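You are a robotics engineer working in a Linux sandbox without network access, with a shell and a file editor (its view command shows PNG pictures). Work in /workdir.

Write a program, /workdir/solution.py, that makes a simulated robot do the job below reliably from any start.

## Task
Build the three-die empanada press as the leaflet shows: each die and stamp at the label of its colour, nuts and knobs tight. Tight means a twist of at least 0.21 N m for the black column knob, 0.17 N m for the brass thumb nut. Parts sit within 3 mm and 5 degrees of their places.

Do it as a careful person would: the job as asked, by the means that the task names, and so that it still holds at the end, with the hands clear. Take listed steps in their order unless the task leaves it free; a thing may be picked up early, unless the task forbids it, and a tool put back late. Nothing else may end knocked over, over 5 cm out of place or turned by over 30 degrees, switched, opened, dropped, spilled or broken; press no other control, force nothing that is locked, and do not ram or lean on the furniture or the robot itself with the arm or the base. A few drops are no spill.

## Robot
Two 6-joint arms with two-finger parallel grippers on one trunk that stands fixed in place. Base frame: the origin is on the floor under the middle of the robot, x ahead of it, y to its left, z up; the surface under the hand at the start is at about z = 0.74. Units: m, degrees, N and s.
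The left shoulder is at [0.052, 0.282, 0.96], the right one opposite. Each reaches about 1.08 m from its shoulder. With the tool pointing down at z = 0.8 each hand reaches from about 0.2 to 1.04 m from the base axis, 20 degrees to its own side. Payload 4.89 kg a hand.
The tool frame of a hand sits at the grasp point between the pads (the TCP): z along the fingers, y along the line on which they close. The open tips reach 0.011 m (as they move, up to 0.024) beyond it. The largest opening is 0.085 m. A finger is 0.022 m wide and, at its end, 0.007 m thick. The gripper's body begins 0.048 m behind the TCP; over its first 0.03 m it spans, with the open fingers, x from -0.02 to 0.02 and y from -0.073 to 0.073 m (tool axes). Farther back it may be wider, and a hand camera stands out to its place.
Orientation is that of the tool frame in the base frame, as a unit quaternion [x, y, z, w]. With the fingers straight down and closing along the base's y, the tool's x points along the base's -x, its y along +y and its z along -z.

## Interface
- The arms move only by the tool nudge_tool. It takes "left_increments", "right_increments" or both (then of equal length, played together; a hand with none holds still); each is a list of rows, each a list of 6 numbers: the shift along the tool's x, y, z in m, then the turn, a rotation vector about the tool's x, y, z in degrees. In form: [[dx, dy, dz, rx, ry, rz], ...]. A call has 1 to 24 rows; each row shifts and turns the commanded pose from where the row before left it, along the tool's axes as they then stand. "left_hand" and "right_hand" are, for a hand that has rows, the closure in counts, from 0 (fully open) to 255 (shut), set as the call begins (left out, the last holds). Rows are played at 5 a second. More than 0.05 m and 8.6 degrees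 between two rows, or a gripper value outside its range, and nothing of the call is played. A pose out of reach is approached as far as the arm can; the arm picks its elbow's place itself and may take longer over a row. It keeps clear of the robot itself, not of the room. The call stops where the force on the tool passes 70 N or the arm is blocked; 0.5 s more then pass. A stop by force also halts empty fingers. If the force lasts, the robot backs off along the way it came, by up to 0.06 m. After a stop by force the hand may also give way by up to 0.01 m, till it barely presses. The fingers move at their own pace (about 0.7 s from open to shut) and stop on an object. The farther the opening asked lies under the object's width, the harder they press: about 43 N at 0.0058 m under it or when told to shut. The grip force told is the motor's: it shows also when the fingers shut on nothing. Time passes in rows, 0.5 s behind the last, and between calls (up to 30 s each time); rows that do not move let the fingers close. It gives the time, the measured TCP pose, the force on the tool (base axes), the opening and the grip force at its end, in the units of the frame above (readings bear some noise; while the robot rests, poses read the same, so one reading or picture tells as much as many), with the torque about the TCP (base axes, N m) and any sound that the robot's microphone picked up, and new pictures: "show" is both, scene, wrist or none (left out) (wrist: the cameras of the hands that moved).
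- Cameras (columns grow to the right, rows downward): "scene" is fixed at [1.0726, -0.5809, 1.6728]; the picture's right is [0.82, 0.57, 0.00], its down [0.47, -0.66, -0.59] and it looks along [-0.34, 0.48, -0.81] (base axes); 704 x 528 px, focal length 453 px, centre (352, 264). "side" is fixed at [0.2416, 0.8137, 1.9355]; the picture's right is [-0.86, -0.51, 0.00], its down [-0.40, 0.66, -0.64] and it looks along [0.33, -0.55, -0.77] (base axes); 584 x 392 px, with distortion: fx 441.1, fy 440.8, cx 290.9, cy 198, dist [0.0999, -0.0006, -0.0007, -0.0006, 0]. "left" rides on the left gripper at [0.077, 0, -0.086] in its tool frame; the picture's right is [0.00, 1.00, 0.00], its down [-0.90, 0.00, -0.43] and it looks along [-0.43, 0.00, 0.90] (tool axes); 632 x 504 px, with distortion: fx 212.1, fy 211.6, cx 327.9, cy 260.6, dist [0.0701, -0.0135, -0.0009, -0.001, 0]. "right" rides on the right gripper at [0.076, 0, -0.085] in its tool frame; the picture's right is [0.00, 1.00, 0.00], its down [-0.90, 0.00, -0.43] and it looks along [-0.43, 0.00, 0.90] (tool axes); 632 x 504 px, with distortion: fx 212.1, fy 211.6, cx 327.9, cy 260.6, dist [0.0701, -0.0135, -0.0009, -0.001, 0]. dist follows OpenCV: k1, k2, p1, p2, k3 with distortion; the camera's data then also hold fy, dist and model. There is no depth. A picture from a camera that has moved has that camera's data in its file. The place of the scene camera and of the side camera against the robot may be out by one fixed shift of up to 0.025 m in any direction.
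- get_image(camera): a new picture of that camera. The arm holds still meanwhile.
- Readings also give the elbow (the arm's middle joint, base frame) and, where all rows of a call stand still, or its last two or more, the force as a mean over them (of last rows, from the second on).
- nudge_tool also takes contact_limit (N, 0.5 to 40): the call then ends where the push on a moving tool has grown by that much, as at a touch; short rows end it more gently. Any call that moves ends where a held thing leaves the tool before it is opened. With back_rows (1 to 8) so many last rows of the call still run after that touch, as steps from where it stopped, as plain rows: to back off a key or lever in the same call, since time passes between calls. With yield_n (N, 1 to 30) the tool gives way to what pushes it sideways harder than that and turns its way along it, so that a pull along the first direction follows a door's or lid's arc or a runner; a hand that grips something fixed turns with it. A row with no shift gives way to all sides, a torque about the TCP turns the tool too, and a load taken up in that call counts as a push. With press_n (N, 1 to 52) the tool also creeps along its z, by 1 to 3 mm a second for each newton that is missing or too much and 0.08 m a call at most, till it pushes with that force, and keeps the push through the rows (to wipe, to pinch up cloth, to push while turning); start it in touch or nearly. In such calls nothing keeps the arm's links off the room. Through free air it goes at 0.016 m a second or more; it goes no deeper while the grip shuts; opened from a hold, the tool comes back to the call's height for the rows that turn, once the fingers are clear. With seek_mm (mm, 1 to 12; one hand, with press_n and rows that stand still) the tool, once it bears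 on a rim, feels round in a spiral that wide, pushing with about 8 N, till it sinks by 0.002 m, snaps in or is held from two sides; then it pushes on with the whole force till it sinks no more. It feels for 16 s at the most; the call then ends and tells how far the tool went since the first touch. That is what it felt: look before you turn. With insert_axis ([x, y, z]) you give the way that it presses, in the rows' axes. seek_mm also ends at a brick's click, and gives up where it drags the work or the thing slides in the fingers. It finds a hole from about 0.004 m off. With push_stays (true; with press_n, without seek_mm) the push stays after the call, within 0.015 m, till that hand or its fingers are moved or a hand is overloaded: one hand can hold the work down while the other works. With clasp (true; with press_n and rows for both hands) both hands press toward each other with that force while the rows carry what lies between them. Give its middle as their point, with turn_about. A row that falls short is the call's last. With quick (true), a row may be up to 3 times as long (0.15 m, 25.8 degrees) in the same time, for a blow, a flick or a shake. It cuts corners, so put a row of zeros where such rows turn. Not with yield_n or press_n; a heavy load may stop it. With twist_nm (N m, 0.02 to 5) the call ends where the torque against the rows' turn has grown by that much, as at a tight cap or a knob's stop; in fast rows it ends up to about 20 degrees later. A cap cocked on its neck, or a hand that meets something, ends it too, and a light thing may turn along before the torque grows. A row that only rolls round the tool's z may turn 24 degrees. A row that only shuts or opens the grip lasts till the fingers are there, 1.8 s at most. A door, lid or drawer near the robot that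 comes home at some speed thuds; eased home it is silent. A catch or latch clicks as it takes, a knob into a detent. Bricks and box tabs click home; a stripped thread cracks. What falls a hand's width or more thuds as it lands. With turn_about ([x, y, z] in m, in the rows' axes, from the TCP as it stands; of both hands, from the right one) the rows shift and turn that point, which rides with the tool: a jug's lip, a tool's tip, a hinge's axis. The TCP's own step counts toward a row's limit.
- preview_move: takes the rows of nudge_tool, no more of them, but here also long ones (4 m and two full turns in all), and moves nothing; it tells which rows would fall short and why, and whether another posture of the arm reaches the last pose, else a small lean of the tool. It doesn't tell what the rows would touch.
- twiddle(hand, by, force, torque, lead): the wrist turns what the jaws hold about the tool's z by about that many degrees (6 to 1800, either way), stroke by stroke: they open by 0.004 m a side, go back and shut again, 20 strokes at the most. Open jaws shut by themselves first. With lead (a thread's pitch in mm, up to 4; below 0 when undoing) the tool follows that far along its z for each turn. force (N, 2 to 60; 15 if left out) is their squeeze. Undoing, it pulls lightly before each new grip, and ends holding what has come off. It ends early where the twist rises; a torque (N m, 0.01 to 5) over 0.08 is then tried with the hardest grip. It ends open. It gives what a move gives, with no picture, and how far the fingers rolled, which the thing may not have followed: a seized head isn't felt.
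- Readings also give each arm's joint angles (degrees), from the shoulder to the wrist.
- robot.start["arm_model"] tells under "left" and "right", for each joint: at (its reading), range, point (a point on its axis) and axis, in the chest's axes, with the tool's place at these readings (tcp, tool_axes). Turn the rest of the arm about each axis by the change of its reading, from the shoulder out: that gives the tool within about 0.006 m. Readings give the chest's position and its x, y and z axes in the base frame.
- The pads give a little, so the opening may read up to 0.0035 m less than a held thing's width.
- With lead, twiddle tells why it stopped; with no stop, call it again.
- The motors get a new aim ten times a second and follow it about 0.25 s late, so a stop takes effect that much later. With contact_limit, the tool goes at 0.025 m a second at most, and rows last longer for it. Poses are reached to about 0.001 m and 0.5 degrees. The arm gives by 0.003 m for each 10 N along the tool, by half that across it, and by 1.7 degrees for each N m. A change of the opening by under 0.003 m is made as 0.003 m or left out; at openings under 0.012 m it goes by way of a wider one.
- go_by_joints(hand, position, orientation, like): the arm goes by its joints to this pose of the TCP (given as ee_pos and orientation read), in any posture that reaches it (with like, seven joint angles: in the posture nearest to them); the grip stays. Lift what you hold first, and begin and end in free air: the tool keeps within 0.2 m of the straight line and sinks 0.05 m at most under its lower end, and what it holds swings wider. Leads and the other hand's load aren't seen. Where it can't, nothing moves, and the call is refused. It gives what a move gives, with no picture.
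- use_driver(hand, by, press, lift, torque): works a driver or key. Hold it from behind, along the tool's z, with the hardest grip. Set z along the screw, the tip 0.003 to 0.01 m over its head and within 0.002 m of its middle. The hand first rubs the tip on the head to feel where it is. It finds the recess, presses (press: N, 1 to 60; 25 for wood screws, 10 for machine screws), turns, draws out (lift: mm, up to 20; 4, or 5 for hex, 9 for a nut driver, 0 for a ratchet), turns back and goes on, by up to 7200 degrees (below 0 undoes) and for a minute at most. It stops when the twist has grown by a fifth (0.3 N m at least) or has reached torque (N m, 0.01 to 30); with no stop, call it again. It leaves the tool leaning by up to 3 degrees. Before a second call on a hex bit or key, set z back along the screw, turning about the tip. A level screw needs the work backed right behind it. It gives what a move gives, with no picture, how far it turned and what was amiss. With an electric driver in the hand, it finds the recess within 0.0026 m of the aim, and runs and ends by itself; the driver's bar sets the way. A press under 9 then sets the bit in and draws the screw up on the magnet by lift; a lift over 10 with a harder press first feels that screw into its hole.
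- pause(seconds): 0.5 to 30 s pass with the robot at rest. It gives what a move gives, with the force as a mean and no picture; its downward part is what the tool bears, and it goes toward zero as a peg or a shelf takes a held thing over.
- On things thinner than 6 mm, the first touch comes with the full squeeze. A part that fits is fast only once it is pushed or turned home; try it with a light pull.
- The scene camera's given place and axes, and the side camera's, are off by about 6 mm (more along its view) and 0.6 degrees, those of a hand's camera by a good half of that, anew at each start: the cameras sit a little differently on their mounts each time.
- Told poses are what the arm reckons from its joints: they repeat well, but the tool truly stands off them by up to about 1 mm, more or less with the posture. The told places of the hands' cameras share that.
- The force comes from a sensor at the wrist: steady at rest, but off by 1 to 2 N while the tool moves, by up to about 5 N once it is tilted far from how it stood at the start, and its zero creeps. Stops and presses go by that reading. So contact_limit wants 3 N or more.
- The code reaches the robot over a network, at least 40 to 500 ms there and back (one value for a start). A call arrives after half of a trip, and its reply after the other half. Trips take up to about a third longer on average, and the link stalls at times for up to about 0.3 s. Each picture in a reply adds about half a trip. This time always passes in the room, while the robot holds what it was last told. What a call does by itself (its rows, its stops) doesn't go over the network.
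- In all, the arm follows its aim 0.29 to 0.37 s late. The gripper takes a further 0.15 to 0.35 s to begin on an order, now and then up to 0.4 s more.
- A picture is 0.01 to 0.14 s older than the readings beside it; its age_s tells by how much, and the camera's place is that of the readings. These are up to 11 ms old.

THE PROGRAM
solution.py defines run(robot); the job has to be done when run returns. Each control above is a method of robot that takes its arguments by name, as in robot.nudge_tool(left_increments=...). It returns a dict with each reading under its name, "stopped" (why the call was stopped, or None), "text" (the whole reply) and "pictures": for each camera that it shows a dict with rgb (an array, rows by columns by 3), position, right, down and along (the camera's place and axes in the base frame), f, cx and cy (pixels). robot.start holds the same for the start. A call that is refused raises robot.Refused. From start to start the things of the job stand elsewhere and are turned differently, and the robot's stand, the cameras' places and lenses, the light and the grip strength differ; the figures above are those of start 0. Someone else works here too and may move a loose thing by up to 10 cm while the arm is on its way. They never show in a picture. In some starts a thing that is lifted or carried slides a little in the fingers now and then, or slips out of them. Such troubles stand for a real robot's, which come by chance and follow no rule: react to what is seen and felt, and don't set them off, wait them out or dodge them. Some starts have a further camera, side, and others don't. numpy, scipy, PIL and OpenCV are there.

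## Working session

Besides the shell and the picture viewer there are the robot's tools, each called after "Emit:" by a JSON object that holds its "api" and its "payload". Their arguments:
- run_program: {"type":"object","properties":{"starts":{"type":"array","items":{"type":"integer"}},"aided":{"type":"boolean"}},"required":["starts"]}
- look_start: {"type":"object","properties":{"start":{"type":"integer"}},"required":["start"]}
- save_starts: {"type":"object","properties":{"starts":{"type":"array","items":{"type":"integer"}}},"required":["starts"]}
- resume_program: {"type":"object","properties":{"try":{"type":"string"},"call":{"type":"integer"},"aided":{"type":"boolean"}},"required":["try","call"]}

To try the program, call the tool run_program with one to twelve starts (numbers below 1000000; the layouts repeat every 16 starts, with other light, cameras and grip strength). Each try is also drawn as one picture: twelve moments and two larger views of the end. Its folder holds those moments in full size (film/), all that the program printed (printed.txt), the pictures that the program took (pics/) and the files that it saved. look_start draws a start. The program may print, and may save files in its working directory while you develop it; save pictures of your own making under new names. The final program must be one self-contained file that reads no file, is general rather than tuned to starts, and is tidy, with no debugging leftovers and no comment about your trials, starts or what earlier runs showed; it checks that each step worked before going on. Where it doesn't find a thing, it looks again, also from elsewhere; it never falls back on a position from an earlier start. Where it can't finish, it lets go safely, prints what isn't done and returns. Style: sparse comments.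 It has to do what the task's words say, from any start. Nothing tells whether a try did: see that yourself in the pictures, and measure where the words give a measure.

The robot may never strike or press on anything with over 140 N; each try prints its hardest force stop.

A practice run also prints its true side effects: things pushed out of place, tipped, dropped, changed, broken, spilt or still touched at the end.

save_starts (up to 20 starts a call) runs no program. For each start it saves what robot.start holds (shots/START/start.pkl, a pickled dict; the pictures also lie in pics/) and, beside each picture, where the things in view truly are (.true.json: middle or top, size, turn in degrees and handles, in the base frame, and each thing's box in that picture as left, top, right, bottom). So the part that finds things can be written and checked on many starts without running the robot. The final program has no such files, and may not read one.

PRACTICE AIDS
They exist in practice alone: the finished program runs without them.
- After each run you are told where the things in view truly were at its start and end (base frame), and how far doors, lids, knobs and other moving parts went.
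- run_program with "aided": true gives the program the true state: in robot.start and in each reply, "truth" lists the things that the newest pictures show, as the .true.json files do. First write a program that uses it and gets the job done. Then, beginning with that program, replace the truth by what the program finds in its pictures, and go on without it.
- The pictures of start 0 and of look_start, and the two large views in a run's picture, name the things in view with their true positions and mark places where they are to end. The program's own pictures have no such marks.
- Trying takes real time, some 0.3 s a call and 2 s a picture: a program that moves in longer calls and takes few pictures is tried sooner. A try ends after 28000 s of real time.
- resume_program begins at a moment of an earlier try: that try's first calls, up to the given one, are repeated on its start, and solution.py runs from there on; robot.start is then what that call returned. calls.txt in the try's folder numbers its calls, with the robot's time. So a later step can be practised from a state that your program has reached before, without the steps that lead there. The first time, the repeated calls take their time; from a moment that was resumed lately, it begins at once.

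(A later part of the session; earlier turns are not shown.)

```bash
cd /workdir; cat src/f_job.py src/g_steps.py
```

```text
# ---------------------------------------------------------------- handling parts

class Handler:
    """Looks for parts, takes them and puts them into their seats."""

    def __init__(self, robot):
        self.link = Link(robot)
        self.arms = [Arm(self.link, 'left'), Arm(self.link, 'right')]
        self.room = Room(self.arms)
        self.flavours = None

    def note(self, *words):
        pass

    def partner(self, arm):
        return self.arms[arm is self.arms[0]]

    def go(self, arm, goal, opening=None, alone=True, **options):
        """Moves to a pose by a free way; the last stretch is felt for where it passes close to something."""
        room = self.room
        if alone:
            self.park(self.partner(arm))
        width = max(arm.opening, opening or 0)
        path = room.way(arm, arm.aim, goal, width, arm.held, arm.in_hand)
        if path is None and not arm.held and not arm.flipped:
            rest = self.resting(arm)
            legs = [room.way(arm, a, b, width) for a, b in ((arm.aim, rest), (rest, goal))]
            path = legs[0] + legs[1] if all(legs) else None
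        if path is None:
            raise Failed(f'no free way for the {arm.name} arm')
        width, load = arm.opening if opening is None else opening, room.load(arm.held, arm.in_hand)
        close = []
        while len(path) > 1 and room.free(arm, path[-1], width, room.others(), 8 * MM, 8 * MM, load) is None:
            close.insert(0, path.pop())
        if not close:
            return arm.move(path, opening=opening, quick=not arm.held, **options)
        arm.move(path, opening=opening, quick=not arm.held)
        return arm.move(close, contact_limit=9, **options)

    def resting(self, arm):
        q = joints_for(arm.side, pose([0.47, 0.68 * arm.side, 1.08], tool_axes(40 * arm.side, 10, 0)))
        q[6] = np.clip(arm.read('joint angles')[6], -165, 165)
        return arm_at(arm.side, q)[0]

    def park(self, arm):
        if not arm.parked:
            self.go(arm, self.resting(arm), alone=False)
            arm.parked = True

    def look_from(self, arm, point, heading, lean, spin, **options):
        """A view from about this pose, or None where the arm cannot get there."""
        for swing in (0, 10, 20, -10, 30, -20):
            T = pose(point, tool_axes(heading + swing * arm.side, lean, spin))
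            if self.room.free(arm, T, WIDE, self.room.others(), 0.015, 0.022) is not None:
                return self.go(arm, T, WIDE if arm.opening < 0.08 else None, look=True, **options)
        return None

    # ------------------------------------------------------------ survey

    def survey(self):
        room, views = self.room, {arm: [] for arm in self.arms}
        room.table = TABLE_Z + 0.055

        def look(arm, *where, **options):
            view = self.look_from(arm, *where, **options)
            if view:
                views[arm].append(view)

        def all_views():
            return [view for arm in self.arms for view in views[arm]]

        for x, lean in ((0.72, 12), (0.8, 25)):
            for arm, y in itertools.product(self.arms, (0.2, 0.48)):
                look(arm, [x, 0.03 + y * arm.side, 1.0], 0, lean, 0, alone=False)
                arm.parked = True
            found = find_base(all_views(), TABLE_Z)
            if found:
                break
        else:
            raise Failed('the base of the press is not in sight')
        base, self.flavours = found
        room.base = Part('base', base)
        room.base.fitted = True
        facing = yaw_of(base) + 90
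        for arm in self.arms:
            for across, back, z, heading, lean, spin in (
                    (0.06, 0.07, 0.14, 0, 25, 0), (0.11, 0.04, 0.16, 0, 20, -90), (0.08, 0.11, 0.105, 10, 45, 180),
                    (-0.04, 0.12, 0.105, -8, 45, 180)):
                look(arm, apply(base, [-across * arm.side, -back, z]), facing + heading * arm.side, lean,
                     spin * arm.side)
            rough, _ = calibrate(views[arm], base, self.flavours, 5 * MM)
            spots = apply(rough, [[x * arm.side, -0.018, SHAPES['base'].top] for x in STATIONS[1::-1]])
            felt = shifted(rough, UP * self.touch(arm, spots, 6 * MM))
            self.note('rough', rough[:3, 3] / MM, (felt - rough)[2, 3] / MM)
            for y in (0.2, 0.46):
                look(arm, [base[0, 3] - 0.27, 0.03 + y * arm.side, 0.97], 15 * arm.side, 25, 180)
            arm.parked = True
            arm.frames['base'], error = calibrate(views[arm], felt, self.flavours, 0)
            self.note('cal', arm.name, arm.frames['base'][:3, 3] / MM, yaw_of(arm.frames['base']), error,
                      arm.mount[:3] / MM, np.degrees(arm.mount[3:]))
        a, b = (arm.frames['base'] for arm in self.arms)
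        room.base.T = between(a, b, 1, 90)[0]
        room.base.T[:3, 3] = (a + b)[:3, 3] / 2
        room.table = room.base.T[2, 3]
        room.parts = detect(STOCK, all_views(), room.table, [room.base])
        for x, y in ((0.62, 0.33), (0.82, 0.42), (0.66, 0.08), (0.62, 0.55)):
            missing = self.missing()
            if not missing:
                break
            self.note('missing', missing)
            for arm in self.arms:
                look(arm, [x, 0.03 + y * arm.side, 0.93], 10 * arm.side, 35, 180)
            room.parts += detect(missing, all_views(), room.table, room.others())
        room.mark_bench()
        for arm in self.arms:
            arm.parked = False

    def missing(self):
        left = {kind: count - sum(p.kind == kind for p in self.room.parts) for kind, count in STOCK.items()}
        return {kind: count for kind, count in left.items() if count}

    # ------------------------------------------------------------ keeping track

    def still_there(self, part, views, reaches=(7, 4, 2.5, 1.5)):
        """Updates the pose of a loose part. Returns whether it lies about where it was."""
        T, share, count = fit(part.shape, part.T, views, lying_freely(part.shape), self.room.others(part), reaches)
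        self.note('refit', part, (T - part.T)[:2, 3] / MM, wrap(yaw_of(T) - yaw_of(part.T)), share, count)
        part.lost = share < 0.5 or (share < 0.75 and not could_be(part.kind, tint_of(part.shape, T, views)))
        stayed = not part.lost and apart(T, part.T) < 5 * MM and abs(wrap(yaw_of(T) - yaw_of(part.T))) < 6
        part.squared &= stayed
        if not part.lost:
            part.T = T
        return stayed

    def neighbours_stayed(self, part, view):
        """Whether the loose parts around this one are still where the plan took them to be."""
        stayed = True
        for other in self.room.others(part):
            if other.fitted or other.lost or apart(other.T, part.T) > 0.17 + other.shape.radius / 2:
                continue
            points = apply(other.T, np.vstack([other.shape.face, other.shape.corners]))
            if view.shows(points, self.room.others(other)).mean() < 0.85:
                continue
            share = fit(other.shape, other.T, [view], leeway((3, 3, 0), (0, 0, 2 * bool(other.shape.period))),
                        self.room.others(other))[1]
            if share < 0.36:
                self.note('neighbour', other, share)
                was = other.T
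                with contextlib.suppress(Failed):
                    self.find_again(other)
                stayed = False
                other.lost = other.T is was
        return stayed

    def read_shank(self, part):
        """Finds how the square shank under a stamp's head is turned."""
        arm = self.arms[int(part.T[1, 3] < 0)]
        views = [self.look_from(arm, part.T[:3, 3] + 0.075 * UP, heading * arm.side, 35, 0) for heading in (-35, 5)]
        views = [view for view in views if view]
        if not self.still_there(part, views) and part.lost:
            return
        spread = leeway((0.4, 0.4, 0), (0, 0, 8))
        fits = [fit(SHAPES['shank'], part.T @ pose(R=rz(a)), views, spread, self.room.others(part), (2.5, 1.5, 1.5))
                for a in range(0, 90, 9)]
        T, share, count = max(fits, key=lambda f: f[1])
        self.note('shank', part, wrap(yaw_of(T), 90), share, count, np.round([f[1] for f in fits], 2))
        if share < 0.45:
            raise Failed(f'the shank of the {part} cannot be made out')
        part.T, part.squared = pose(part.T[:3, 3], T[:3, :3]), True

    def find_again(self, part):
        """Looks for a part that is not where it was, first nearby and then all over the table."""
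        room, centre, views = self.room, part.T[:2, 3].copy(), []
        known = room.others(part)
        sides = sorted(self.arms, key=lambda a: -a.side * centre[1])
        x, y = min(max(centre[0] - 0.16, 0.55), 0.82), centre[1]
        nearby = [(sides[0], x, y + dy) for dy in (0, 0.13, -0.13)]
        far = [(arm, x, 0.03 + y * arm.side) for arm in sides for x, y in ((0.6, 0.12), (0.8, 0.3), (0.6, 0.48))]
        for k, (arm, x, y) in enumerate(nearby + far):
            view = self.look_from(arm, [x, y, 0.96], 10 * arm.side, 25, 180)
            if view is None:
                continue
            views.append(view)
            low, high = (centre - 0.22, centre + 0.22) if k < len(nearby) else (BENCH_LOW, BENCH_HIGH)
            for other in detect({part.kind: STOCK[part.kind]}, views, room.table, known, low, high):
                if other.colour == part.colour:
                    self.note('found', part, other.T[:2, 3], other.info)
                    part.T, part.lost, part.squared = other.T, False, False
                    return
        raise Failed(f'the {part} is not in sight')

    def check_hold(self, arm, view):
        """Measures how the part sits in the fingers."""
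        part = arm.held
        T = view.tool @ arm.in_hand
        closing = view.tool[:3, 1]
        axes = rz(math.degrees(math.atan2(closing[1], closing[0])) - 90)
        twist = {'pad': 3, 'platen': 2}.get(part.kind, 0.3 if part.shape.period else 0)
        spread = leeway((3, 0.4, 1.5), (0.5, 2, twist))
        seen, share, count = fit(part.shape, T, [view], spread, close=True, axes=axes)
        self.note('hold', part, (seen - T)[:3, 3] @ axes / MM, np.degrees(rotvec((seen @ inverse(T))[:3, :3])) @ axes,
                  share, count)
        if share > 0.45:
            if tilt_of(seen) < 2.5:
                seen = turned(seen, rz(yaw_of(seen)) @ seen[:3, :3].T, apply(seen, part.shape.centre))
            arm.in_hand = inverse(view.tool) @ seen

    # ------------------------------------------------------------ taking and leaving

    def take(self, part, seat):
        """Brings the part into a hand that can reach the seat. Returns that arm and the part's target pose."""
        for _ in range(8):
            if part.lost:
                self.find_again(part)
            if part.kind == 'stamp' and not part.squared:
                self.read_shank(part)
                if part.lost:
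                    continue
            grip, target, direct = self.room.plan(part, seat)
            arm = grip.arm
            self.note('plan', part, grip.family, grip.heading, 'direct' if direct else target[:2, 3])
            view = self.go(arm, self.viewpoint(part, grip), WIDE, look=True)
            if not self.still_there(part, [view]) or not self.neighbours_stayed(part, view):
                continue
            self.grasp(part, grip)
            if direct:
                return arm, target
            self.set_down(arm, target)
        raise Failed(f'the {part} could not be taken')

    def viewpoint(self, part, grip):
        """A pose over the grip, stood up where the camera would otherwise see the part from the side."""
        T = shifted(part.T @ grip.G, UP * 0.045)
        if T[2, 0] < -0.1:
            upright = T @ pose(R=ry(-math.degrees(math.asin(T[2, 0]))))
            if self.room.free(grip.arm, upright, WIDE, self.room.others(), 0.01) is not None:
                return upright
        return T

    def grasp(self, part, grip):
        arm, goal = grip.arm, part.T @ grip.G
        top = part.T[2, 3] + part.shape.height
        ready = shifted(goal, UP * np.clip(top - goal[2, 3] + 0.032, 0.012, 0.04))
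        arm.move([shifted(goal, UP * 0.045), ready], opening=grip.opening)
        if arm.feel(arm.trimmed(goal), 6, 4.5 * MM) and arm.tool[2, 3] > goal[2, 3] + 3 * MM:
            arm.move([shifted(goal, UP * 0.05)])
            raise Failed(f'the fingers met something above the {part}')
        arm.move([], opening=SHUT)
        self.note('grasp', part, (arm.tool - goal)[:3, 3] / MM, arm.opening / MM, arm.read('finger_force'))
        if not -4 * MM < arm.opening - grip.width < 2.5 * MM or arm.opening < 2 * MM:
            arm.move([shifted(goal, UP * 0.05)], opening=grip.opening)
            raise Failed(f'the fingers missed the {part}')
        arm.held, arm.held_width, arm.in_hand = part, arm.opening, inverse(arm.tool) @ part.T
        arm.in_hand[1, 3] = inverse(grip.G)[1, 3]

    def let_go(self, arm, rise=0.04, **options):
        part, arm.held = arm.held, None
        part.T = arm.tool @ arm.in_hand
        return arm.move(between(arm.aim, shifted(arm.aim, UP * rise), 0.015, 8),
                        opening=min(WIDE, arm.held_width + 10 * MM), **options)

    def set_down(self, arm, T):
        part, goal = arm.held, T @ inverse(arm.in_hand)
        self.go(arm, shifted(goal, UP * 0.012))
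        arm.feel(shifted(goal, -UP * 2 * MM), 4, 2 * MM)
        self.let_go(arm)
        part.T, part.squared = pose(np.r_[part.T[:2, 3], self.room.table], rz(yaw_of(part.T))), False

    def locate_platen(self, arm, views, doubt):
        """Measures where the platen, which has play on its columns, sits as this arm reckons it."""
        platen = next(p for p in self.room.parts if p.kind == 'platen')
        T = arm.frames.get('platen', arm.frames['base']) @ pose(UP * PLATEN_Z)
        others = self.room.others(platen)
        if arm.held:
            others.append(Part(arm.held.kind, views[0].tool @ arm.in_hand))
        seen, share, count = fit(platen.shape, T, views, leeway((doubt, doubt, doubt / 3), (0, 0, doubt / 3)), others,
                                 (2.5, 1.5, 1.5))
        self.note('platen', arm.name, (seen - T)[:3, 3] / MM, wrap(yaw_of(seen) - yaw_of(T)), share, count)
        arm.frames['platen'] = (seen if share > 0.5 and count > 40 else T) @ pose(-UP * PLATEN_Z)

    def insert(self, arm, seat, planned):
        """Lowers the held part into its seat, feeling for it where it does not go straight in."""
        part = arm.held

        def target():
            return arm.frames[seat.support] @ inverse(self.room.base.T) @ planned

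        def above(height):
            return shifted(target() @ inverse(arm.in_hand), UP * height)

        def gap():
            return (arm.tool @ arm.in_hand - target())[2, 3]

        view = self.go(arm, above(seat.entry + 9 * MM), look=not arm.flipped)
        if view:
            self.check_hold(arm, view)
            if seat.support == 'platen':
                self.locate_platen(arm, [view], 0.5)
        arm.move([arm.trimmed(above(seat.entry + 5 * MM))])
        if apart(arm.tool, arm.aim) > 0.35 * MM:
            arm.move([arm.trimmed(above(seat.entry + 3 * MM), 0.7)])
        self.note('aim', (arm.tool - arm.aim)[:3, 3] / MM)
        arm.trimmed(None, 0.5)
        before, seeks = 1.0, 0
        while gap() > seat.release + seat.slack and seeks < 2:
            sinking, before = gap() < before - 1.5 * MM, gap()
            if sinking and not seat.entry - 1.5 * MM < before < seat.entry + MM:
                goal = shifted(arm.aim, -UP * (before - (seat.release or -1.5 * MM)))
                arm.feel(goal, 5, (4 if before > 0.025 else 2) * MM)
                self.note('down', gap() / MM, (arm.tool @ arm.in_hand - target())[:2, 3] / MM, arm.force)
            else:
                arm.play([], rest=2, press_n=8, seek_mm=4, insert_axis=arm.down_axis())
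                self.note('seek', gap() / MM, (arm.tool @ arm.in_hand - target())[:2, 3] / MM, arm.force)
                seeks += 1
        if gap() > seat.sure:
            arm.move([above(seat.entry + 9 * MM)])
            raise Failed(f'the {part} did not go in')
        return target()

    def inspect(self, part, target, view):
        spread = leeway((2, 2, 3), (3, 3, 3 if part.shape.period else 0))
        T, share, count = fit(part.shape, target, [view], spread, self.room.others(part))
        self.note('inspect', part, (T - target)[:3, 3] / MM, tilt_of(T), wrap(yaw_of(T) - yaw_of(target)), share, count)

    def touch(self, arm, points, doubt=3 * MM, force=4):
        """Presses on one of the points with the shut finger tips. Returns how far above it they came to rest."""
        options, depth = [], doubt + force * 0.9 * MM
        for point, swing, (lean, spin, cost) in itertools.product(points, range(-60, 61, 10), STANCES):
            goal = pads_at(point, swing, lean, spin, SHUT)
            q = arm.joints(shifted(goal, -UP * depth))
            if q is not None and q[3] > 15:
                strain = max(0, 35 - q[3]) / 15 + np.abs(q - arm.read('joint angles')).max() / 60
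                options.append((cost + strain, goal))
        for _, goal in sorted(options, key=lambda o: o[0]):
            if self.room.free(arm, shifted(goal, UP * 0.01), SHUT, self.room.others(), 8.5 * MM, -1) is not None:
                break
        else:
            raise Failed('the finger tips cannot get to the spot')
        self.go(arm, shifted(goal, UP * (doubt + 8 * MM)), SHUT)
        if not arm.feel(shifted(goal, -UP * depth), force, 2 * MM, rest=1):
            arm.move([shifted(goal, UP * 0.03)])
            raise Failed('the finger tips felt nothing')
        height = arm.tool[2, 3] - goal[2, 3]
        self.note('touch', height / MM, arm.force)
        arm.move([shifted(goal, UP * 0.03)])
        return height

# ---------------------------------------------------------------- the job

class Job(Fitter):
    def seat(self, kind, support, x, y, z, **more):
        return Seat(self.room, kind, support, (x, y * MM, z * MM), **more)

    def choose(self, kind, colour=None):
        loose = [p for p in self.room.parts if p.kind == kind and not p.fitted and colour in (None, p.colour)]
        if not loose:
            raise Failed(f'no loose {kind} is in sight')
        return max(loose, key=lambda p: p.T[1, 3])

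    def place(self, seat, colour=None, tamp=None):
        part = self.choose(seat.kind, colour)
        arm, planned = self.take(part, seat)
        target = self.insert(arm, seat, planned)
        view = self.let_go(arm, look=True)
        part.T, part.fitted = planned, True
        self.inspect(part, target, view)
        if tamp:
            self.touch(arm, apply(target, np.array([tamp]) * MM), force=6)
        return part

    def die(self, k):
        if k == 1:
            seat = self.seat('die', 'base', STATIONS[k], 0, 18, entry=7, sure=8, release=6.5, period=360,
                             grips=SHALLOW_DIE_GRIP)
            self.place(seat, self.flavours[k], tamp=(0, -17, 20))
        else:
            self.place(self.seat('die', 'base', STATIONS[k], 0, 18, entry=7, sure=3.5, period=360), self.flavours[k])

    def pad(self, k):
        seat = self.seat('pad', 'base', STATIONS[k], 2.8, 27, entry=11, sure=9, release=6.5, period=360)
        self.place(seat, tamp=(0, 2, 12))

    def spring(self, k):
        self.place(self.seat('spring', 'base', COLUMNS[k], 0, 18, entry=85, sure=10))

    def platen(self):
        self.place(self.seat('platen', 'base', 0, 0, PLATEN_Z / MM, entry=35, sure=8, slack=5, period=360))

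    def collar(self, k):
        self.place(self.seat('collar', 'base', COLUMNS[k], 0, 83.5, entry=19.5, sure=10))

    def fasten(self, seat, travel, pitch, needed):
        started = [p for p in self.room.parts if p.kind == seat.kind and p.fitted and apart(p.T, seat.T) < 5 * MM]
        self.screw(started[0] if started else self.place(seat), seat, travel * MM, pitch * MM, needed)

    def knob(self, k):
        self.fasten(self.seat('knob', 'base', COLUMNS[k], 0, 99.5, entry=4, sure=2.4), 7, 1.25, 0.21)

    def find_platen(self):
        base = self.room.base.T
        for arm in sorted(self.arms, key=lambda a: a.parked):
            views = [self.look_from(arm, apply(base, [x * arm.side, -0.03, 0.165]), yaw_of(base) + 90, 45, 180)
                     for x in (-0.06, 0.02)]
            self.locate_platen(arm, [view for view in views if view], 1.5)

    def stamp(self, k):
        self.place(self.seat('stamp', 'platen', STATIONS[k], 0, 60, entry=22, sure=8, period=90), self.flavours[k])

    def bar(self):
        part = self.choose('bar')
        seat = self.seat('bar', 'platen', 0, 0, 94, entry=21, sure=8, period=180)
        if self.room.finals(part, seat) and not CFG.get('handover'):
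            self.place(seat)
            return
        seat = self.seat('bar', 'platen', 0, 0, 94, entry=21, sure=17, release=13.5)
        arm = self.hand_over(part, seat)
        self.insert(arm, seat, seat.T)
        arm.held = None
        arm.move([arm.aim @ pose(-0.004 * k * UP) for k in range(1, 11)], opening=15 * MM)
        part.T, part.fitted = seat.T, True
        self.right_wrist(arm)
        self.touch(arm, apply(arm.frames['platen'] @ seat.local, [[0, 0, 10 * MM]]), 12 * MM)

    def nut(self, k):
        self.fasten(self.seat('nut', 'platen', STUDS[k], 0, 111, entry=4, sure=2.4), 7, 1.0, 0.17)

    def steps(self):
        return ([('look the table over', self.survey, ())]
                + [(f'die {k + 1}', self.die, (k,)) for k in (0, 2, 1)]
                + [(f'pad {k + 1}', self.pad, (k,)) for k in range(3)]
                + [(f'spring {k + 1}', self.spring, (k,)) for k in range(2)]
                + [('platen', self.platen, ())]
                + [(f'collar {k + 1}', self.collar, (k,)) for k in range(2)]
                + [(f'knob {k + 1}', self.knob, (k,)) for k in range(2)]
                + [('look at the platen', self.find_platen, ())]
                + [(f'stamp {k + 1}', self.stamp, (k,)) for k in range(3)]
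                + [('bar', self.bar, ())]
                + [(f'nut {k + 1}', self.nut, (k,)) for k in range(2)])

    def build(self, first=0):
        for name, step, arguments in self.steps()[first:]:
            step(*arguments)
            self.done(name)

    def done(self, name):
        print('done:', name)


def run(robot):
    Job(robot).build()
```

```bash
cd /workdir; cat src/a_geo.py src/b_models.py
```

```text
"""Assembles the three-die empanada press, guided by the two hand cameras and the wrist force."""
import contextlib
import functools
import itertools
import math

import cv2
import numpy as np
from scipy.spatial.distance import cdist
from scipy.spatial.transform import Rotation

MM = 0.001
UP = np.array([0.0, 0.0, 1.0])


class Failed(Exception):
    """A step did not work out; it may be tried again."""


# ---------------------------------------------------------------- frames

def rx(deg):
    c, s = math.cos(math.radians(deg)), math.sin(math.radians(deg))
    return np.array([[1, 0, 0], [0, c, -s], [0, s, c]])


def ry(deg):
    c, s = math.cos(math.radians(deg)), math.sin(math.radians(deg))
    return np.array([[c, 0, s], [0, 1, 0], [-s, 0, c]])


def rz(deg):
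    c, s = math.cos(math.radians(deg)), math.sin(math.radians(deg))
    return np.array([[c, -s, 0], [s, c, 0], [0, 0, 1]])


def from_rotvec(v):
    return cv2.Rodrigues(np.array(v, float))[0]


def rotvec(R):
    return Rotation.from_matrix(R).as_rotvec()


def pose(p=(0, 0, 0), R=None):
    T = np.eye(4)
    T[:3, 3] = p
    if R is not None:
        T[:3, :3] = R
    return T


def inverse(T):
    return pose(-T[:3, :3].T @ T[:3, 3], T[:3, :3].T)


def apply(T, points):
    return np.asarray(points) @ T[:3, :3].T + T[:3, 3]


def shifted(T, d):
    return pose(T[:3, 3] + d, T[:3, :3])


def turned(T, R, centre):
    return pose(centre + R @ (T[:3, 3] - centre), R @ T[:3, :3])


def spun(T, deg, centre):
    return turned(T, rz(deg), centre)


def between(A, B, step, turn):
    """Poses from just after A up to B, no more than a step and a turn (degrees) apart."""
    d, v = B[:3, 3] - A[:3, 3], rotvec(A[:3, :3].T @ B[:3, :3])
    n = max(1, math.ceil(max(np.linalg.norm(d) / step, math.degrees(np.linalg.norm(v)) / turn) - 1e-6))
    return [pose(A[:3, 3] + d * k / n, A[:3, :3] @ from_rotvec(v * k / n)) for k in range(1, n + 1)]


def wrap(deg, period=360):
    return (deg + period / 2) % period - period / 2


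def yaw_of(T):
    return math.degrees(math.atan2(T[1, 0], T[0, 0]))


def tilt_of(T):
    return math.degrees(math.acos(np.clip(T[2, 2], -1, 1)))


def apart(A, B):
    return float(np.linalg.norm(A[:2, 3] - B[:2, 3]))


def tool_axes(heading, lean, spin):
    """Fingers leaning towards a heading. Spin 0 has the camera below the hand, 180 above it."""
    return rz(heading) @ ry(-lean) @ rz(spin) @ np.diag([-1.0, 1.0, -1.0])


# ---------------------------------------------------------------- arm and gripper

JOINT_LOW = np.array([-168, -93, 0, 8, -64, -168, -173.5])
JOINT_HIGH = np.array([168, 110, 0, 162, 271, 168, 173.5])
UPPER_ARM, FOREARM, WRIST_OFFSET, WRIST_LINK, HAND = 0.425, 0.392, 0.134, 0.1, 0.242
FLIP_TOOL = np.diag([-1.0, 1.0, -1.0])


def shoulder(side):
    return np.array([0.06, 0.42 * side, 0.96])


def joints_for(side, T, flipped=False):
    """Joint angles for a tool pose, or None where it is out of reach."""
    w = T[:3, 3] - HAND * T[:3, 2] - shoulder(side)
    r = math.hypot(w[0], w[1])
    if r < 0.25:
        return None
    pan = math.degrees(math.atan2(w[1], w[0]) + side * math.asin(WRIST_OFFSET / r))
    M = rz(-pan) @ T[:3, :3] @ FLIP_TOOL
    sway = math.degrees(math.asin(max(-1.0, min(1.0, -M[1, 2]))))
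    pitch = math.degrees(math.atan2(M[0, 2], M[2, 2]))
    roll = math.degrees(math.atan2(M[1, 0], M[1, 1]))
    if flipped:
        sway, pitch, roll = 180 - sway, pitch + 180, roll + 180
    u = math.sqrt(r * r - WRIST_OFFSET ** 2) - WRIST_LINK * math.cos(math.radians(pitch))
    v = w[2] + WRIST_LINK * math.sin(math.radians(pitch))
    c = (u * u + v * v - UPPER_ARM ** 2 - FOREARM ** 2) / (2 * UPPER_ARM * FOREARM)
    if abs(c) > 1:
        return None
    bend = math.acos(c)
    lift = math.atan2(u, v) - math.atan2(FOREARM * math.sin(bend), UPPER_ARM + FOREARM * c)
    lift, bend = math.degrees(lift), math.degrees(bend)
    q = np.array([-side * pan, lift, 0, bend, (lift + bend - pitch + 76) % 360 - 76,
                  wrap(90 + side * sway), wrap(side * roll)])
    return q if (q >= JOINT_LOW).all() and (q <= JOINT_HIGH).all() else None


def arm_at(side, q):
    """The tool pose, and balls (x, y, z, radius) that cover the forearm and the wrist."""
    A = rz(-side * q[0])
    B = A @ ry(q[1] + q[3] - q[4])
    R = B @ rx(side * (q[5] - 90)) @ rz(side * q[6]) @ FLIP_TOOL
    elbow = shoulder(side) + A @ ry(q[1])[:, 2] * UPPER_ARM
    forearm_end = elbow + A @ ry(q[1] + q[3])[:, 2] * FOREARM
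    knuckle = forearm_end - side * WRIST_OFFSET * A[:, 1]
    wrist = knuckle + WRIST_LINK * B[:, 0]
    chain = [(elbow, forearm_end, 0.05), (forearm_end + side * 0.02 * A[:, 1], knuckle, 0.046),
             (knuckle - 0.03 * B[:, 0], wrist, 0.047), (wrist - 0.02 * R[:, 2], wrist + 0.11 * R[:, 2], 0.046)]
    f = np.linspace(0, 1, 6)[:, None]
    balls = np.vstack([np.c_[a + (b - a) * f, np.full(6, r)] for a, b, r in chain])
    return pose(wrist + HAND * R[:, 2], R), balls


def tip_reach(opening):
    """How far the finger tips lie beyond the TCP."""
    return math.sqrt(0.0575 ** 2 - (opening / 2 - 0.0057) ** 2) - 0.033


def counts(opening):
    return int(np.clip(round(255 * (1 - opening / 0.085)), 0, 255))


# ---------------------------------------------------------------- shapes of the parts

def rectangle(w, h, x=0.0, y=0.0):
    return np.array([[-w, -h], [w, -h], [w, h], [-w, h]]) / 2 + [x, y]


def circle(diameter, x=0.0, y=0.0, n=24):
    a = np.arange(n) * 2 * np.pi / n
    return np.c_[np.cos(a), np.sin(a)] * diameter / 2 / math.cos(math.pi / n) + [x, y]


def mirrored(half):
    return np.array(half + [(-x, y) for x, y in reversed(half)], float)


def outline(polygon, coarseness=1.0):
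    """Points along a polygon, with their tangents and outward normals."""
    points, tangents = [], []
    for a, b in zip(polygon, np.roll(polygon, -1, 0)):
        length = np.linalg.norm(b - a)
        n = max(1, round(min(length / (3.5 * MM), math.sqrt(length / (0.3 * MM))) / coarseness))
        points += [a + (b - a) * (k + 0.5) / n for k in range(n)]
        tangents += [(b - a) / length] * n
    tangents = np.array(tangents)
    return np.array(points), tangents, tangents[:, ::-1] * [1, -1]


def with_z(xy, z):
    return np.c_[xy, np.full(len(xy), z)]


class Prism:
    """An upright convex prism, given in mm."""

    def __init__(self, polygon, z0, z1, seen=True):
        self.polygon, self.z0, self.z1, self.seen = np.array(polygon) * MM, z0 * MM, z1 * MM, seen
        self.smooth = len(polygon) > 8
        side = np.roll(self.polygon, -1, 0) - self.polygon
        self.normals = side[:, ::-1] * [1, -1] / np.linalg.norm(side, axis=1, keepdims=True)
        self.planes = np.vstack([with_z(self.normals, 0), UP, -UP])
        self.offsets = np.r_[(self.normals * self.polygon).sum(1), self.z1, -self.z0]
        self.corners = np.vstack([with_z(self.polygon, self.z0), with_z(self.polygon, self.z1)])
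        self.low, self.high = self.corners.min(0), self.corners.max(0)

    def edges(self):
        """Rows of: point, tangent, the normals of the two faces that meet there, and whether they crease."""
        p, t, n = outline(self.polygon)
        rows = [np.c_[with_z(p, z), with_z(t, 0), with_z(n, 0), np.tile(face, (len(p), 1)), np.ones(len(p))]
                for z, face in ((self.z1, UP), (self.z0, -UP))]
        count = max(2, min(8, round((self.z1 - self.z0) / (4 * MM))))
        m = len(self.polygon)
        for k in range(count):
            z = self.z0 + (self.z1 - self.z0) * (k + 0.5) / count
            rows.append(np.c_[with_z(self.polygon, z), np.tile(UP, (m, 1)), with_z(self.normals, 0),
                              with_z(np.roll(self.normals, 1, 0), 0), np.full(m, not self.smooth)])
        return np.vstack(rows)

    def hides(self, points, eye, margin):
        """Which of the points lie behind this prism, grown by the margin, as seen from the eye."""
        gap = self.offsets + margin - points @ self.planes.T
        rate = (eye - points) @ self.planes.T
        t = gap / np.where(np.abs(rate) < 1e-12, 1e-12, rate)
        enter = np.where(rate < 0, t, 0).max(1)
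        leave = np.where(rate >= 0, t, 1).min(1)
        return leave > np.maximum(enter, 0)

    def distance(self, points):
        flat = (points[:, :2] @ self.normals.T - self.offsets[:-2]).max(1)
        if not self.smooth:
            box = np.maximum(self.low[:2] - points[:, :2], points[:, :2] - self.high[:2])
            flat = np.where((box > 0).all(1), np.hypot(box[:, 0], box[:, 1]), flat)
        tall = np.maximum(self.z0 - points[:, 2], points[:, 2] - self.z1)
        return np.where((flat > 0) & (tall > 0), np.hypot(flat, tall), np.maximum(flat, tall))


class Shape:
    """Prisms, the first being the main body, and outlines (marks) on its top face."""

    def __init__(self, prisms, marks=(), period=360):
        self.prisms, self.period = prisms, period
        body = prisms[0]
        self.top, self.height = body.z1, max(p.z1 for p in prisms)
        self.marks = [np.array(m) * MM for m in marks]
        rows = [p.edges() for p in prisms if p.seen]
        for p, t, _ in map(outline, self.marks):
            rows.append(np.c_[with_z(p, self.top), with_z(t, 0), np.tile([0, 0, 1, 0, 0, 1, 1], (len(p), 1))])
        self.edges = np.vstack(rows)
        self.corners = np.vstack([p.corners for p in prisms])
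        self.radius = float(np.linalg.norm(self.corners[:, :2], axis=1).max())
        self.centre = np.array([0, 0, self.height / 2])
        face = outline(body.polygon)
        self.face = with_z(face[0] - 3 * MM * face[2], self.top)

    def edges_seen(self, eye):
        e = self.edges
        a, b = (((eye - e[:, :3]) * e[:, k:k + 3]).sum(1) > 0 for k in (6, 9))
        e = e[(a != b) | (a & b & (e[:, 12] > 0))]
        if len(self.prisms) > 1:
            e = e[~np.any([p.hides(e[:, :3], eye, -0.3 * MM) for p in self.prisms], 0)]
        return e[:, :3], e[:, 3:6]


STATIONS = (-80 * MM, 0.0, 80 * MM)
COLUMNS = (-145 * MM, 145 * MM)
STUDS = (-40 * MM, 40 * MM)
PLATEN_Z = 68 * MM
SHAPES = {
    'die': Shape([Prism(rectangle(76, 48), 0, 20)],
                 [mirrored([(6.3, -11.5), (17.5, -6.6), (25.3, 2), (28, 13.3), (25.6, 17.4)])]),
    'pad': Shape([Prism(mirrored([(6, -13.3), (17, -8.5), (24.2, 0.2), (26.6, 10.3), (25, 13.5)]), 0, 12)]),
    'spring': Shape([Prism(circle(22), 0, 55)], period=0),
    'platen': Shape([Prism(rectangle(320, 54), 3.5, 14)] + [Prism(circle(5.7, x, n=12), 14, 47) for x in (-40, 40)],
                    [circle(16.8, -145, n=16), circle(12.8, 145, n=16), [(-125, 0), (-115, -22), (-105, 0)]]
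                    + [rectangle(17.8, 17.8, x) for x in (-80, 0, 80)]),
    'collar': Shape([Prism(circle(26), 0, 9)], [circle(8.6, n=12)], period=0),
    'knob': Shape([Prism(circle(31.2), 7, 22), Prism(circle(17), 0, 7, seen=False)], period=0),
    'stamp': Shape([Prism(circle(28), 22, 34), Prism(rectangle(16, 16), 0, 22, seen=False)], period=0),
    'shank': Shape([Prism(rectangle(16, 16), 0, 22), Prism(circle(28), 22, 34, seen=False)], period=90),
    'bar': Shape([Prism(rectangle(196, 24), 0, 10)], [circle(7.6, x, n=12) for x in (-40, 40)], period=180),
    'nut': Shape([Prism(circle(23.4), 5, 19), Prism(circle(15), 0, 5, seen=False)], period=0),
    'base': Shape([Prism(rectangle(338, 102), 0, 18)]
                  + [Prism(circle(d, x), 18, 83) for d, x in ((15, -145), (11, 145))]
                  + [Prism(circle(7, x, n=12), 83, 103) for x in (-145, 145)], period=180),
}
LABELS = [rectangle(60, 14.3, x / MM, -40) * MM for x in STATIONS]

# Carries prisms whose outline is drawn in the tool's y and z, and whose height runs along its x.
FINGER_PLANE = pose(R=np.array([[0.0, 0, 1], [1, 0, 0], [0, 1, 0]]))


def finger_prisms(opening):
    """The gripper as prisms, beginning with the two finger tips."""
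    w, t = opening / 2 / MM, tip_reach(opening) / MM
    pieces = [([(w, t), (w, t - 38), (w + 15, t - 38), (w + 7.5, t)], 11),
              ([(w + 2, t - 37), (w + 2, t - 52), (w + 31, t - 64), (w + 29, t - 52), (w + 15, t - 30)], 14),
              ([(w + 1, t - 42), (7, -60), (7, -74), (w + 14, -74), (w + 14, t - 42)], 20),
              ([(w + 12, t - 39), (w + 31, t - 58), (62 + w / 4, -72), (60, -88), (20, -88)], 14)]
    prisms = [Prism(cv2.convexHull(np.float32(points) * np.float32([side, 1]))[:, 0].astype(float), -half, half)
              for points, half in pieces for side in (1, -1)]
    return prisms + [Prism(rectangle(76, 38, 0, -115), -38, 38), Prism(rectangle(70, 48, 0, -72), -20, 20),
                     Prism(rectangle(34, 38, 0, -101), -55, -30)]


@functools.lru_cache(maxsize=None)
def hand_balls(opening_mm):
    """Balls that cover the gripper and its camera, as rows (x, y, z, radius) in the tool frame."""
    balls = [[0.075, y, -0.102, 0.03] for y in (-0.015, 0.015)] + [[0.045, 0, -0.115, 0.025]]
    for k, prism in enumerate(finger_prisms(opening_mm * MM)):
        step, radius = (5.6 * MM, 0) if k < 2 else (10 * MM, 3 * MM)
        ring = np.vstack([np.linspace(a, b, math.ceil(np.linalg.norm(b - a) / step), endpoint=False)
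                          for a, b in zip(prism.polygon, np.roll(prism.polygon, -1, 0))])
        for x in np.linspace(prism.z0, prism.z1, math.ceil((prism.z1 - prism.z0) / step) + 1):
            balls += [[x, y, z, radius] for y, z in ring]
    return np.array(balls)


class Part:
    def __init__(self, kind, T, colour=None):
        self.kind, self.shape, self.T, self.colour = kind, SHAPES[kind], T, colour
        self.fitted = self.lost = self.squared = False

    def __str__(self):
        return f'{self.colour} {self.kind}' if self.colour else self.kind
```

```bash
cd /workdir; cat src/e_plan.py; cat dev/hook.py dev/mk.sh
```

```text
# ---------------------------------------------------------------- planning

ALL_ROUND = tuple(range(-180, 180, 15))
ACROSS_STUD = (60, 75, 85, 95, 105, 120, -60, -75, -85, -95, -105, -120)
# Per kind: where the pads meet (x, y), the height of their lowest corner, the width there (all mm),
# and the headings of the hand against the part.
GRIPS = {
    'die': [((0, -6), 10, 76, (90, -90)), ((0, 0), 6, 48, (0, 180))],
    'pad': [((-1, 5.8), 6, 51.8, (77, -103)), ((1, 5.8), 6, 51.8, (103, -77)), ((0, 0), 2.5, 26.8, (0, 180))],
    'spring': [((0, 0), 33, 22, ALL_ROUND)],
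    'platen': [((x, 0), 22, 5.7, ACROSS_STUD) for x in (-40, 40)],
    'collar': [((0, 0), 1.5, 26, ALL_ROUND)],
    'knob': [((0, 0), 7, 32, ALL_ROUND)],
    'stamp': [((0, 0), 23.5, 28, ALL_ROUND)],
    'bar': [((x, 0), 1.5, 24, (0, 180)) for x in (-60, 60, 0)],
    'nut': [((0, 0), 5, 24, ALL_ROUND)],
}
SHALLOW_DIE_GRIP = [((0, -4), 14, 76, (90,))]
# The lean and spin of the hand, and what they cost: the camera sees best from above the part.
STANCES = ((45, 180, 0), (35, 180, 0.1), (52, 180, 0.5), (22, 180, 0.6), (10, 180, 0.9),
           (0, 0, 1.0), (15, 0, 1.2), (30, 0, 1.5), (47, 0, 2.5))


def pads_at(point, heading, lean, spin, width):
    """The tool pose that has the pads' lowest corner level with the point, and the point between them."""
    R, lying = tool_axes(heading, lean, spin), tool_axes(heading, lean, 0)
    corner = tip_reach(width) * R[:, 2] + 11 * MM * lying[:, 0]
    back = 11 * MM * max(0.0, 1 - lean / 45) * rz(heading)[:, 0]
    return pose(np.asarray(point) - back - corner, R)


class Grip:
    """A way for one arm to hold a part: G is the tool's pose in the part's frame."""

    def __init__(self, arm, G, width, cost, family=None, heading=0):
        self.arm, self.G, self.width, self.cost, self.family, self.heading = arm, G, width, cost, family, heading
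        self.opening = min(WIDE, width + 14 * MM)


def grips_of(arms, table):
    return [Grip(arm, pads_at(np.r_[xy, z] * MM, heading, lean, spin, width * MM), width * MM, cost,
                 (arm.name, tuple(np.round(rz(-heading)[:2, :2] @ xy)), z, lean, spin), heading)
            for arm in arms for xy, z, width, headings in table for lean, spin, cost in STANCES
            for heading in headings]


class Room:
    """What stands where, and which poses and ways are free."""

    def __init__(self, arms):
        self.arms, self.parts, self.base, self.table = arms, [], None, TABLE_Z
        self.bench, self.spots, self.blocker = None, [], None

    def others(self, *parts):
        held = [arm.held for arm in self.arms]
        return [p for p in self.parts + [self.base] if p and p not in parts and p not in held]

    def mark_bench(self):
        """Takes the table to reach as far as things stand on it, and lays out spots for regripping."""
        corners = np.vstack([apply(p.T, p.shape.corners) for p in self.others()])
        self.bench = cv2.convexHull(np.float32(corners[:, :2]))
        grid = np.mgrid[BENCH_LOW[0]:self.base.T[0, 3]:0.03, BENCH_LOW[1]:BENCH_HIGH[1]:0.03].reshape(2, -1).T
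        self.spots = [xy for xy in grid if cv2.pointPolygonTest(self.bench, tuple(map(float, xy)), True) > 0.015]

    def gap(self, balls, parts):
        """The least distance from the balls to these parts and to the leaflet behind the base."""
        gap = 1.0
        low = (balls[:, :3] - balls[:, 3:]).min(0)
        high = (balls[:, :3] + balls[:, 3:]).max(0)
        for part in parts:
            reach = part.shape.radius + part.shape.height + 0.03
            if (part.T[:3, 3] < low - reach).any() or (part.T[:3, 3] > high + reach).any():
                continue
            points = apply(inverse(part.T), balls[:, :3])
            for prism in part.shape.prisms:
                near = (np.maximum(prism.low - points, points - prism.high).max(1) - balls[:, 3]) < 0.03
                if near.any():
                    gap = min(gap, (prism.distance(points[near]) - balls[near, 3]).min())
        if self.base:
            p = apply(inverse(self.base.T), balls[:, :3])
            leaflet = np.maximum(0.89 * (0.105 + 0.5 * p[:, 2] - p[:, 1]), np.abs(p[:, 0]) - 0.3)
            gap = min(gap, (leaflet - balls[:, 3]).min())
        if self.blocker is not None:
            gap = min(gap, (cdist(balls[:, :3], self.blocker[:, :3]) - balls[:, 3:] - self.blocker[:, 3]).min())
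        return gap

    def body(self, arm, T, q, opening):
        hand = hand_balls(round(opening / MM))
        return np.c_[apply(T, hand[:, :3]), hand[:, 3]], arm_at(arm.side, q)[1]

    def block_with(self, arm):
        """Makes this arm, as it stands, an obstacle for the other one."""
        hand, links = self.body(arm, arm.aim, arm.read('joint angles'), arm.opening)
        balls = [hand[:3], hand[3::5] + [0, 0, 0, 3 * MM], links]
        if arm.held:
            balls.append(with_z(apply(arm.aim, self.load(arm.held, arm.in_hand)), 0))
        self.blocker = np.vstack(balls)

    def free(self, arm, T, opening, parts, margin, floor=0.0, load=None):
        """The joint angles for this pose, if the arm and its load keep the margin from the parts there."""
        q = arm.joints(T)
        if q is None:
            return None
        hand, links = self.body(arm, T, q, opening)
        if load is not None:
            hand = np.vstack([hand, np.c_[apply(T, load), np.zeros(len(load))]])
        if (hand[:, 2] - hand[:, 3]).min() < self.table + floor or (links[:, 2] - links[:, 3]).min() < self.table + 0.012:
            return None
        return q if self.gap(hand, parts) > margin and self.gap(links, parts) > max(margin, 4 * MM) else None

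    def load(self, part, in_hand):
        return apply(in_hand, np.vstack([part.shape.edges[:, :3], part.shape.corners])) if part else None

    def way(self, arm, start, goal, opening, part=None, in_hand=None):
        """Poses that lead up from the start, across, and down to the goal, as low as is safe."""
        parts, load = self.others(part), self.load(part, in_hand)
        for height in np.arange(min(start[2, 3], goal[2, 3]), 1.13, 0.02):
            a, b = (shifted(T, UP * max(0, height - T[2, 3])) for T in (start, goal))
            qa, qb = (self.free(arm, T, opening, parts, 0.014, 0.02, load) for T in (a, b))
            if qa is None or qb is None:
                continue
            for path in self.crossings(arm, a, b, qa, qb, part is not None):
                if all(self.free(arm, T, opening, parts, 0.014, 0.02, load) is not None for T in path):
                    return (between(start, a, 0.025, 8) + [a] + path[(len(path) + 1) % 2::2] + [b]
                            + between(b, goal, 0.02, 8))
        return None

    def crossings(self, arm, a, b, qa, qb, loaded):
        """Ways from a to b: straight with the load kept level, or else by the joints."""
        turn = b[:3, :3] @ a[:3, :3].T
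        if loaded and turn[2, 2] > 0.97:
            for yaw in sorted((yaw_of(turn) + k for k in (-360, 0, 360)), key=abs)[:2]:
                rest = rotvec(rz(-yaw) @ turn)
                n = math.ceil(max(np.linalg.norm((b - a)[:3, 3]) / 0.021, abs(yaw) / 4, 1))
                path = [pose(a[:3, 3] + (b - a)[:3, 3] * f, rz(yaw * f) @ from_rotvec(rest * f) @ a[:3, :3])
                        for f in np.arange(1, n + 1) / n]
                q = [qa] + [arm.joints(T) for T in path]
                if all(j is not None for j in q) and np.abs(np.diff(q, axis=0)).max() < 30:
                    yield path
                    return
        else:
            turning = np.linalg.norm((qb - qa)[[0, 5, 6]]) + abs((qb - qa) @ [0, 1, 0, 1, -1, 0, 0])
            reach = np.linalg.norm((b - a)[:3, 3]) / (0.021 if loaded else 0.03)
            n = math.ceil(max(reach, turning / (4 if loaded else 9), 1))
            yield [arm_at(arm.side, qa + (qb - qa) * k / n)[0] for k in range(1, n + 1)]

    def rated(self, grips, T, part, margin, lift=0.0):
        """Those grips that can take or leave the part at this pose, cheapest first, with their cost."""
        parts, options = self.others(part), []
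        for grip in grips:
            tool = shifted(T @ grip.G, UP * lift)
            q = grip.arm.joints(tool)
            if q is not None and grip.arm.joints(shifted(tool, UP * 0.06)) is not None:
                strain = max(0, 35 - q[3]) / 15 + max(0, abs(q[6]) - 167) / 5 + abs(q[5] - 90) / 90
                options.append((grip.cost + strain, grip, tool))
        for cost, grip, tool in sorted(options, key=lambda o: o[0]):
            if all(self.free(grip.arm, tool, w, parts, margin) is not None for w in (grip.opening, grip.width)):
                yield cost, grip

    def carries(self, part, grip, source, target):
        return self.way(grip.arm, source @ grip.G, target @ grip.G, grip.width, part, inverse(grip.G)) is not None

    def finals(self, part, seat):
        return list(self.rated(grips_of(seat.arms, seat.grips), seat.T, part, 0.4 * MM, seat.release))

    def plan(self, part, seat):
        """A grip for the part, the pose to bring it to, and whether that is its seat or a spot for regripping."""
        finals = self.finals(part, seat)
        if not finals:
            raise Failed(f'no hand reaches the place of the {part}')
        table = GRIPS[part.kind] + [g for g in seat.grips if g not in GRIPS[part.kind]]
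        takes = list(self.rated(grips_of(self.arms, table), part.T, part,
                                0.4 * MM if part.T[2, 3] > self.table + 0.01 else 4 * MM))
        pairs = []
        for (cost, take), (more, final) in itertools.product(takes, finals):
            twist = final.heading - take.heading
            if take.family == final.family and (not seat.period or twist % seat.period == 0):
                target = seat.T @ pose(R=rz(twist))
                pairs.append((cost + 2 * more + abs(wrap(yaw_of(target) - yaw_of(part.T))) / 150, take, target))
        for _, take, target in sorted(pairs, key=lambda p: p[0])[:40]:
            if self.carries(part, take, part.T, shifted(target, UP * (seat.entry + 6 * MM))):
                return take, target, True
        return (*self.regrip(part, seat, takes, finals), False)

    def vacant(self, part, near):
        """Level poses of the part on bare table, nearest first."""
        for xy in sorted(self.spots, key=lambda xy: np.linalg.norm(xy - near)):
            yield pose(np.r_[xy, self.table])

    def has_room(self, part, T):
        trial = Part(part.kind, T)
        corners = apply(T, part.shape.corners)[:, :2]
        on_table = all(cv2.pointPolygonTest(self.bench, (float(x), float(y)), True) > -5 * MM for x, y in corners)
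        return on_table and not any(clash(trial, other, 0.02) for other in self.others(part))

    def regrip(self, part, seat, takes, finals):
        by_arm = [[f for _, f in finals if f.arm is arm][:4] for arm in self.arms]
        finals = [f for _, f in finals if any(f in group for group in by_arm)]
        takes = sorted(takes, key=lambda t: t[0] + 1.5 * t[1].family[3] / 45)
        takes = [t for _, t in takes]
        near = (part.T[:2, 3] + seat.T[:2, 3]) / 2 - [0.08, 0]
        tried = 0
        for spot in self.vacant(part, near):
            for final, swing in itertools.product(finals, (0, 20, -20, 40, -40)):
                T = spot @ pose(R=rz(yaw_of(seat.T) + swing))
                if not self.has_room(part, T) or not list(self.rated([final], T, part, 10 * MM)):
                    continue
                if not self.carries(part, final, T, shifted(seat.T, UP * (seat.entry + 6 * MM))):
                    continue
                tried += 1
                for twist in np.arange(0, 360, seat.period or 45):
                    there = T @ pose(R=rz(twist))
                    for _, take in itertools.islice(self.rated(takes[:60], there, part, 6 * MM), 4):
                        if self.carries(part, take, part.T, there):
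                            return take, there
                if tried > 60:
                    break
        raise Failed(f'no way to take the {part}')

    def stroke(self, part, T):
        """The longest clockwise run of grips with which a hand can turn the part at this pose."""
        _, z, width, _ = GRIPS[part.kind][0]
        best, parts = (0, []), self.others(part)
        for arm, (lean, spin, _) in itertools.product(self.arms, STANCES):
            run, last = [], None
            for heading in range(180, -540, -8):
                grip = Grip(arm, pads_at([0, 0, (z + 1.5) * MM], heading, lean, spin, width * MM), width * MM, 0)
                q = arm.joints(T @ grip.G)
                if (q is None or q[3] < 22 or abs(q[6]) > 170 or arm.joints(shifted(T @ grip.G, UP * 0.05)) is None
                        or self.free(arm, T @ grip.G, grip.opening, parts, 2.5 * MM) is None):
                    run = []
                    continue
                if run and np.abs(q - last).max() > 20:
                    run = []
                run, last = run + [grip], q
                merit = min(len(run), 32) * (1 - lean / 200) - arm.parked
                if merit > best[0]:
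                    best = merit, run
        if len(best[1]) < 4:
            raise Failed(f'no hand can turn the {part}')
        return best[1]


class Seat:
    """Where a part goes. All heights (mm) are above the seat: where the part meets its guides (entry),
    where it is surely in them (sure), and where the fingers have to let go of it (release)."""

    def __init__(self, room, kind, support, xyz, entry, sure, release=0.0, slack=1.8, period=0, grips=None):
        self.kind, self.support, self.local = kind, support, pose(xyz)
        self.T = room.base.T @ self.local
        self.entry, self.sure, self.release, self.slack = (h * MM for h in (entry, sure, release, slack))
        self.period = period
        self.grips, self.arms = grips or GRIPS[kind], room.arms


# ---- development hooks (not part of the final program)
import pickle, os, time, traceback, glob, json
CFG=json.load(open('/workdir/dev/cfg.json'))
def fmt(w):
    if isinstance(w,np.ndarray): return '['+' '.join('%.4g'%round(float(x),3 if np.abs(w).max()<1.2 and len(w)==2 else 2 if np.abs(w).max()<1 else 1) for x in w.ravel())+']'
    if isinstance(w,(float,np.floating)): return '%.2f'%w
    if isinstance(w,tuple): return '('+','.join(fmt(x) for x in w)+')'
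    return str(w)
N=[0];LOG=[None]
def _note(self,*w):
    LOG[0].write('%d %.0f '%(N[0],self.link.reply['time'])+' '.join(fmt(x) for x in w)+'\n');LOG[0].flush()
Handler.note=_note
_call=Link.call
def call(self,control,**a):
    r=_call(self,control,**a);N[0]+=1
    ex=[l for l in r['text'].split('\n') if not l.startswith(('left_','right_','chest','time','left joints','right joints')) and 'changed by as much as was asked' not in l]
    if ex: LOG[0].write('%d    ! %s\n'%(N[0],' | '.join(ex)[:230]))
    return r
Link.call=call
_view=Arm.view
def view(self):
    v=_view(self);os.makedirs('v',exist_ok=True)
    pic=dict(self.link.reply['pictures'][self.name]);cv2.imwrite('v/%03d.png'%N[0],np.asarray(pic.pop('rgb'))[...,2::-1])
    room=JOB[0].room
    pickle.dump(dict(pic=pic,tool=v.tool,opening=v.opening,mount=self.mount.copy(),arm=self.name,in_hand=self.in_hand,held=self.held and self.held.kind,parts=[(p.kind,p.T,p.colour,p.fitted) for p in room.others()]),open('v/%03d.pkl'%N[0],'wb'))
    return v
Arm.view=view
JOB=[None]
def dump(job,name):
    r=job.room
    st=dict(n=N[0],step=job.index,flav=job.flavours,table=r.table,base=r.base.T,bench=r.bench,spots=r.spots,parts=[{k:v for k,v in p.__dict__.items() if k!='shape'} for p in r.parts],
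      arms=[dict(mount=a.mount,frames=a.frames,parked=a.parked,aim=a.aim,flipped=a.flipped) for a in job.arms])
    pickle.dump(st,open('state_%03d.pkl'%N[0],'wb'))
def restore(job,st):
    r=job.room;job.flavours=st['flav'];r.table=st['table'];r.base=Part('base',st['base']);r.base.fitted=True;r.bench=st['bench'];r.spots=st['spots']
    for d in st['parts']:
        p=Part(d['kind'],d['T']);p.__dict__.update(d);r.parts.append(p)
    for a,d in zip(job.arms,st['arms']): a.__dict__.update(d)
    N[0]=st['n'];job.index=st['step']-CFG.get('back',0)
def _done(self,name):
    self.index+=1;self.note('DONE',name,'cpu %.0f'%time.process_time());dump(self,name)
    if name==CFG.get('until'): raise KeyboardInterrupt
Job.done=_done
def run(robot):
    LOG[0]=open('log.txt','w');job=JOB[0]=Job(robot);job.index=0
    if robot.start['time']>0:
        best=None
        for f in glob.glob('/workdir/runs/*/state_*.pkl'):
            st=pickle.load(open(f,'rb'))
            d=sum(np.linalg.norm(a['aim'][:3,3]-b.tool[:3,3]) for a,b in zip(st['arms'],job.arms))
            if any(f.startswith('/workdir/runs/%s/state_%03d'%tuple(x)) for x in CFG.get('resume',[])) and (best is None or d<best[0]): best=(d,st,f)
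        restore(job,best[1]);job.note('resumed',best[2],best[0])
    try:
        if CFG.get('script'): exec(open('/workdir/dev/'+CFG['script']).read(),dict(globals(),job=job,robot=robot))
        else: job.build(job.index)
    except KeyboardInterrupt: pass
    except Exception:
        LOG[0].write(traceback.format_exc()[-900:]);print(traceback.format_exc()[-200:])
    LOG[0].close()
#!/bin/bash
# usage: mk.sh '<cfg json>'
cd /workdir; echo "${1:-{\}}" > dev/cfg.json; cat src/[a-z]_*.py dev/hook.py > solution.py; python3 -c "import ast;ast.parse(open('solution.py').read())"; cat dev/cfg.json
```

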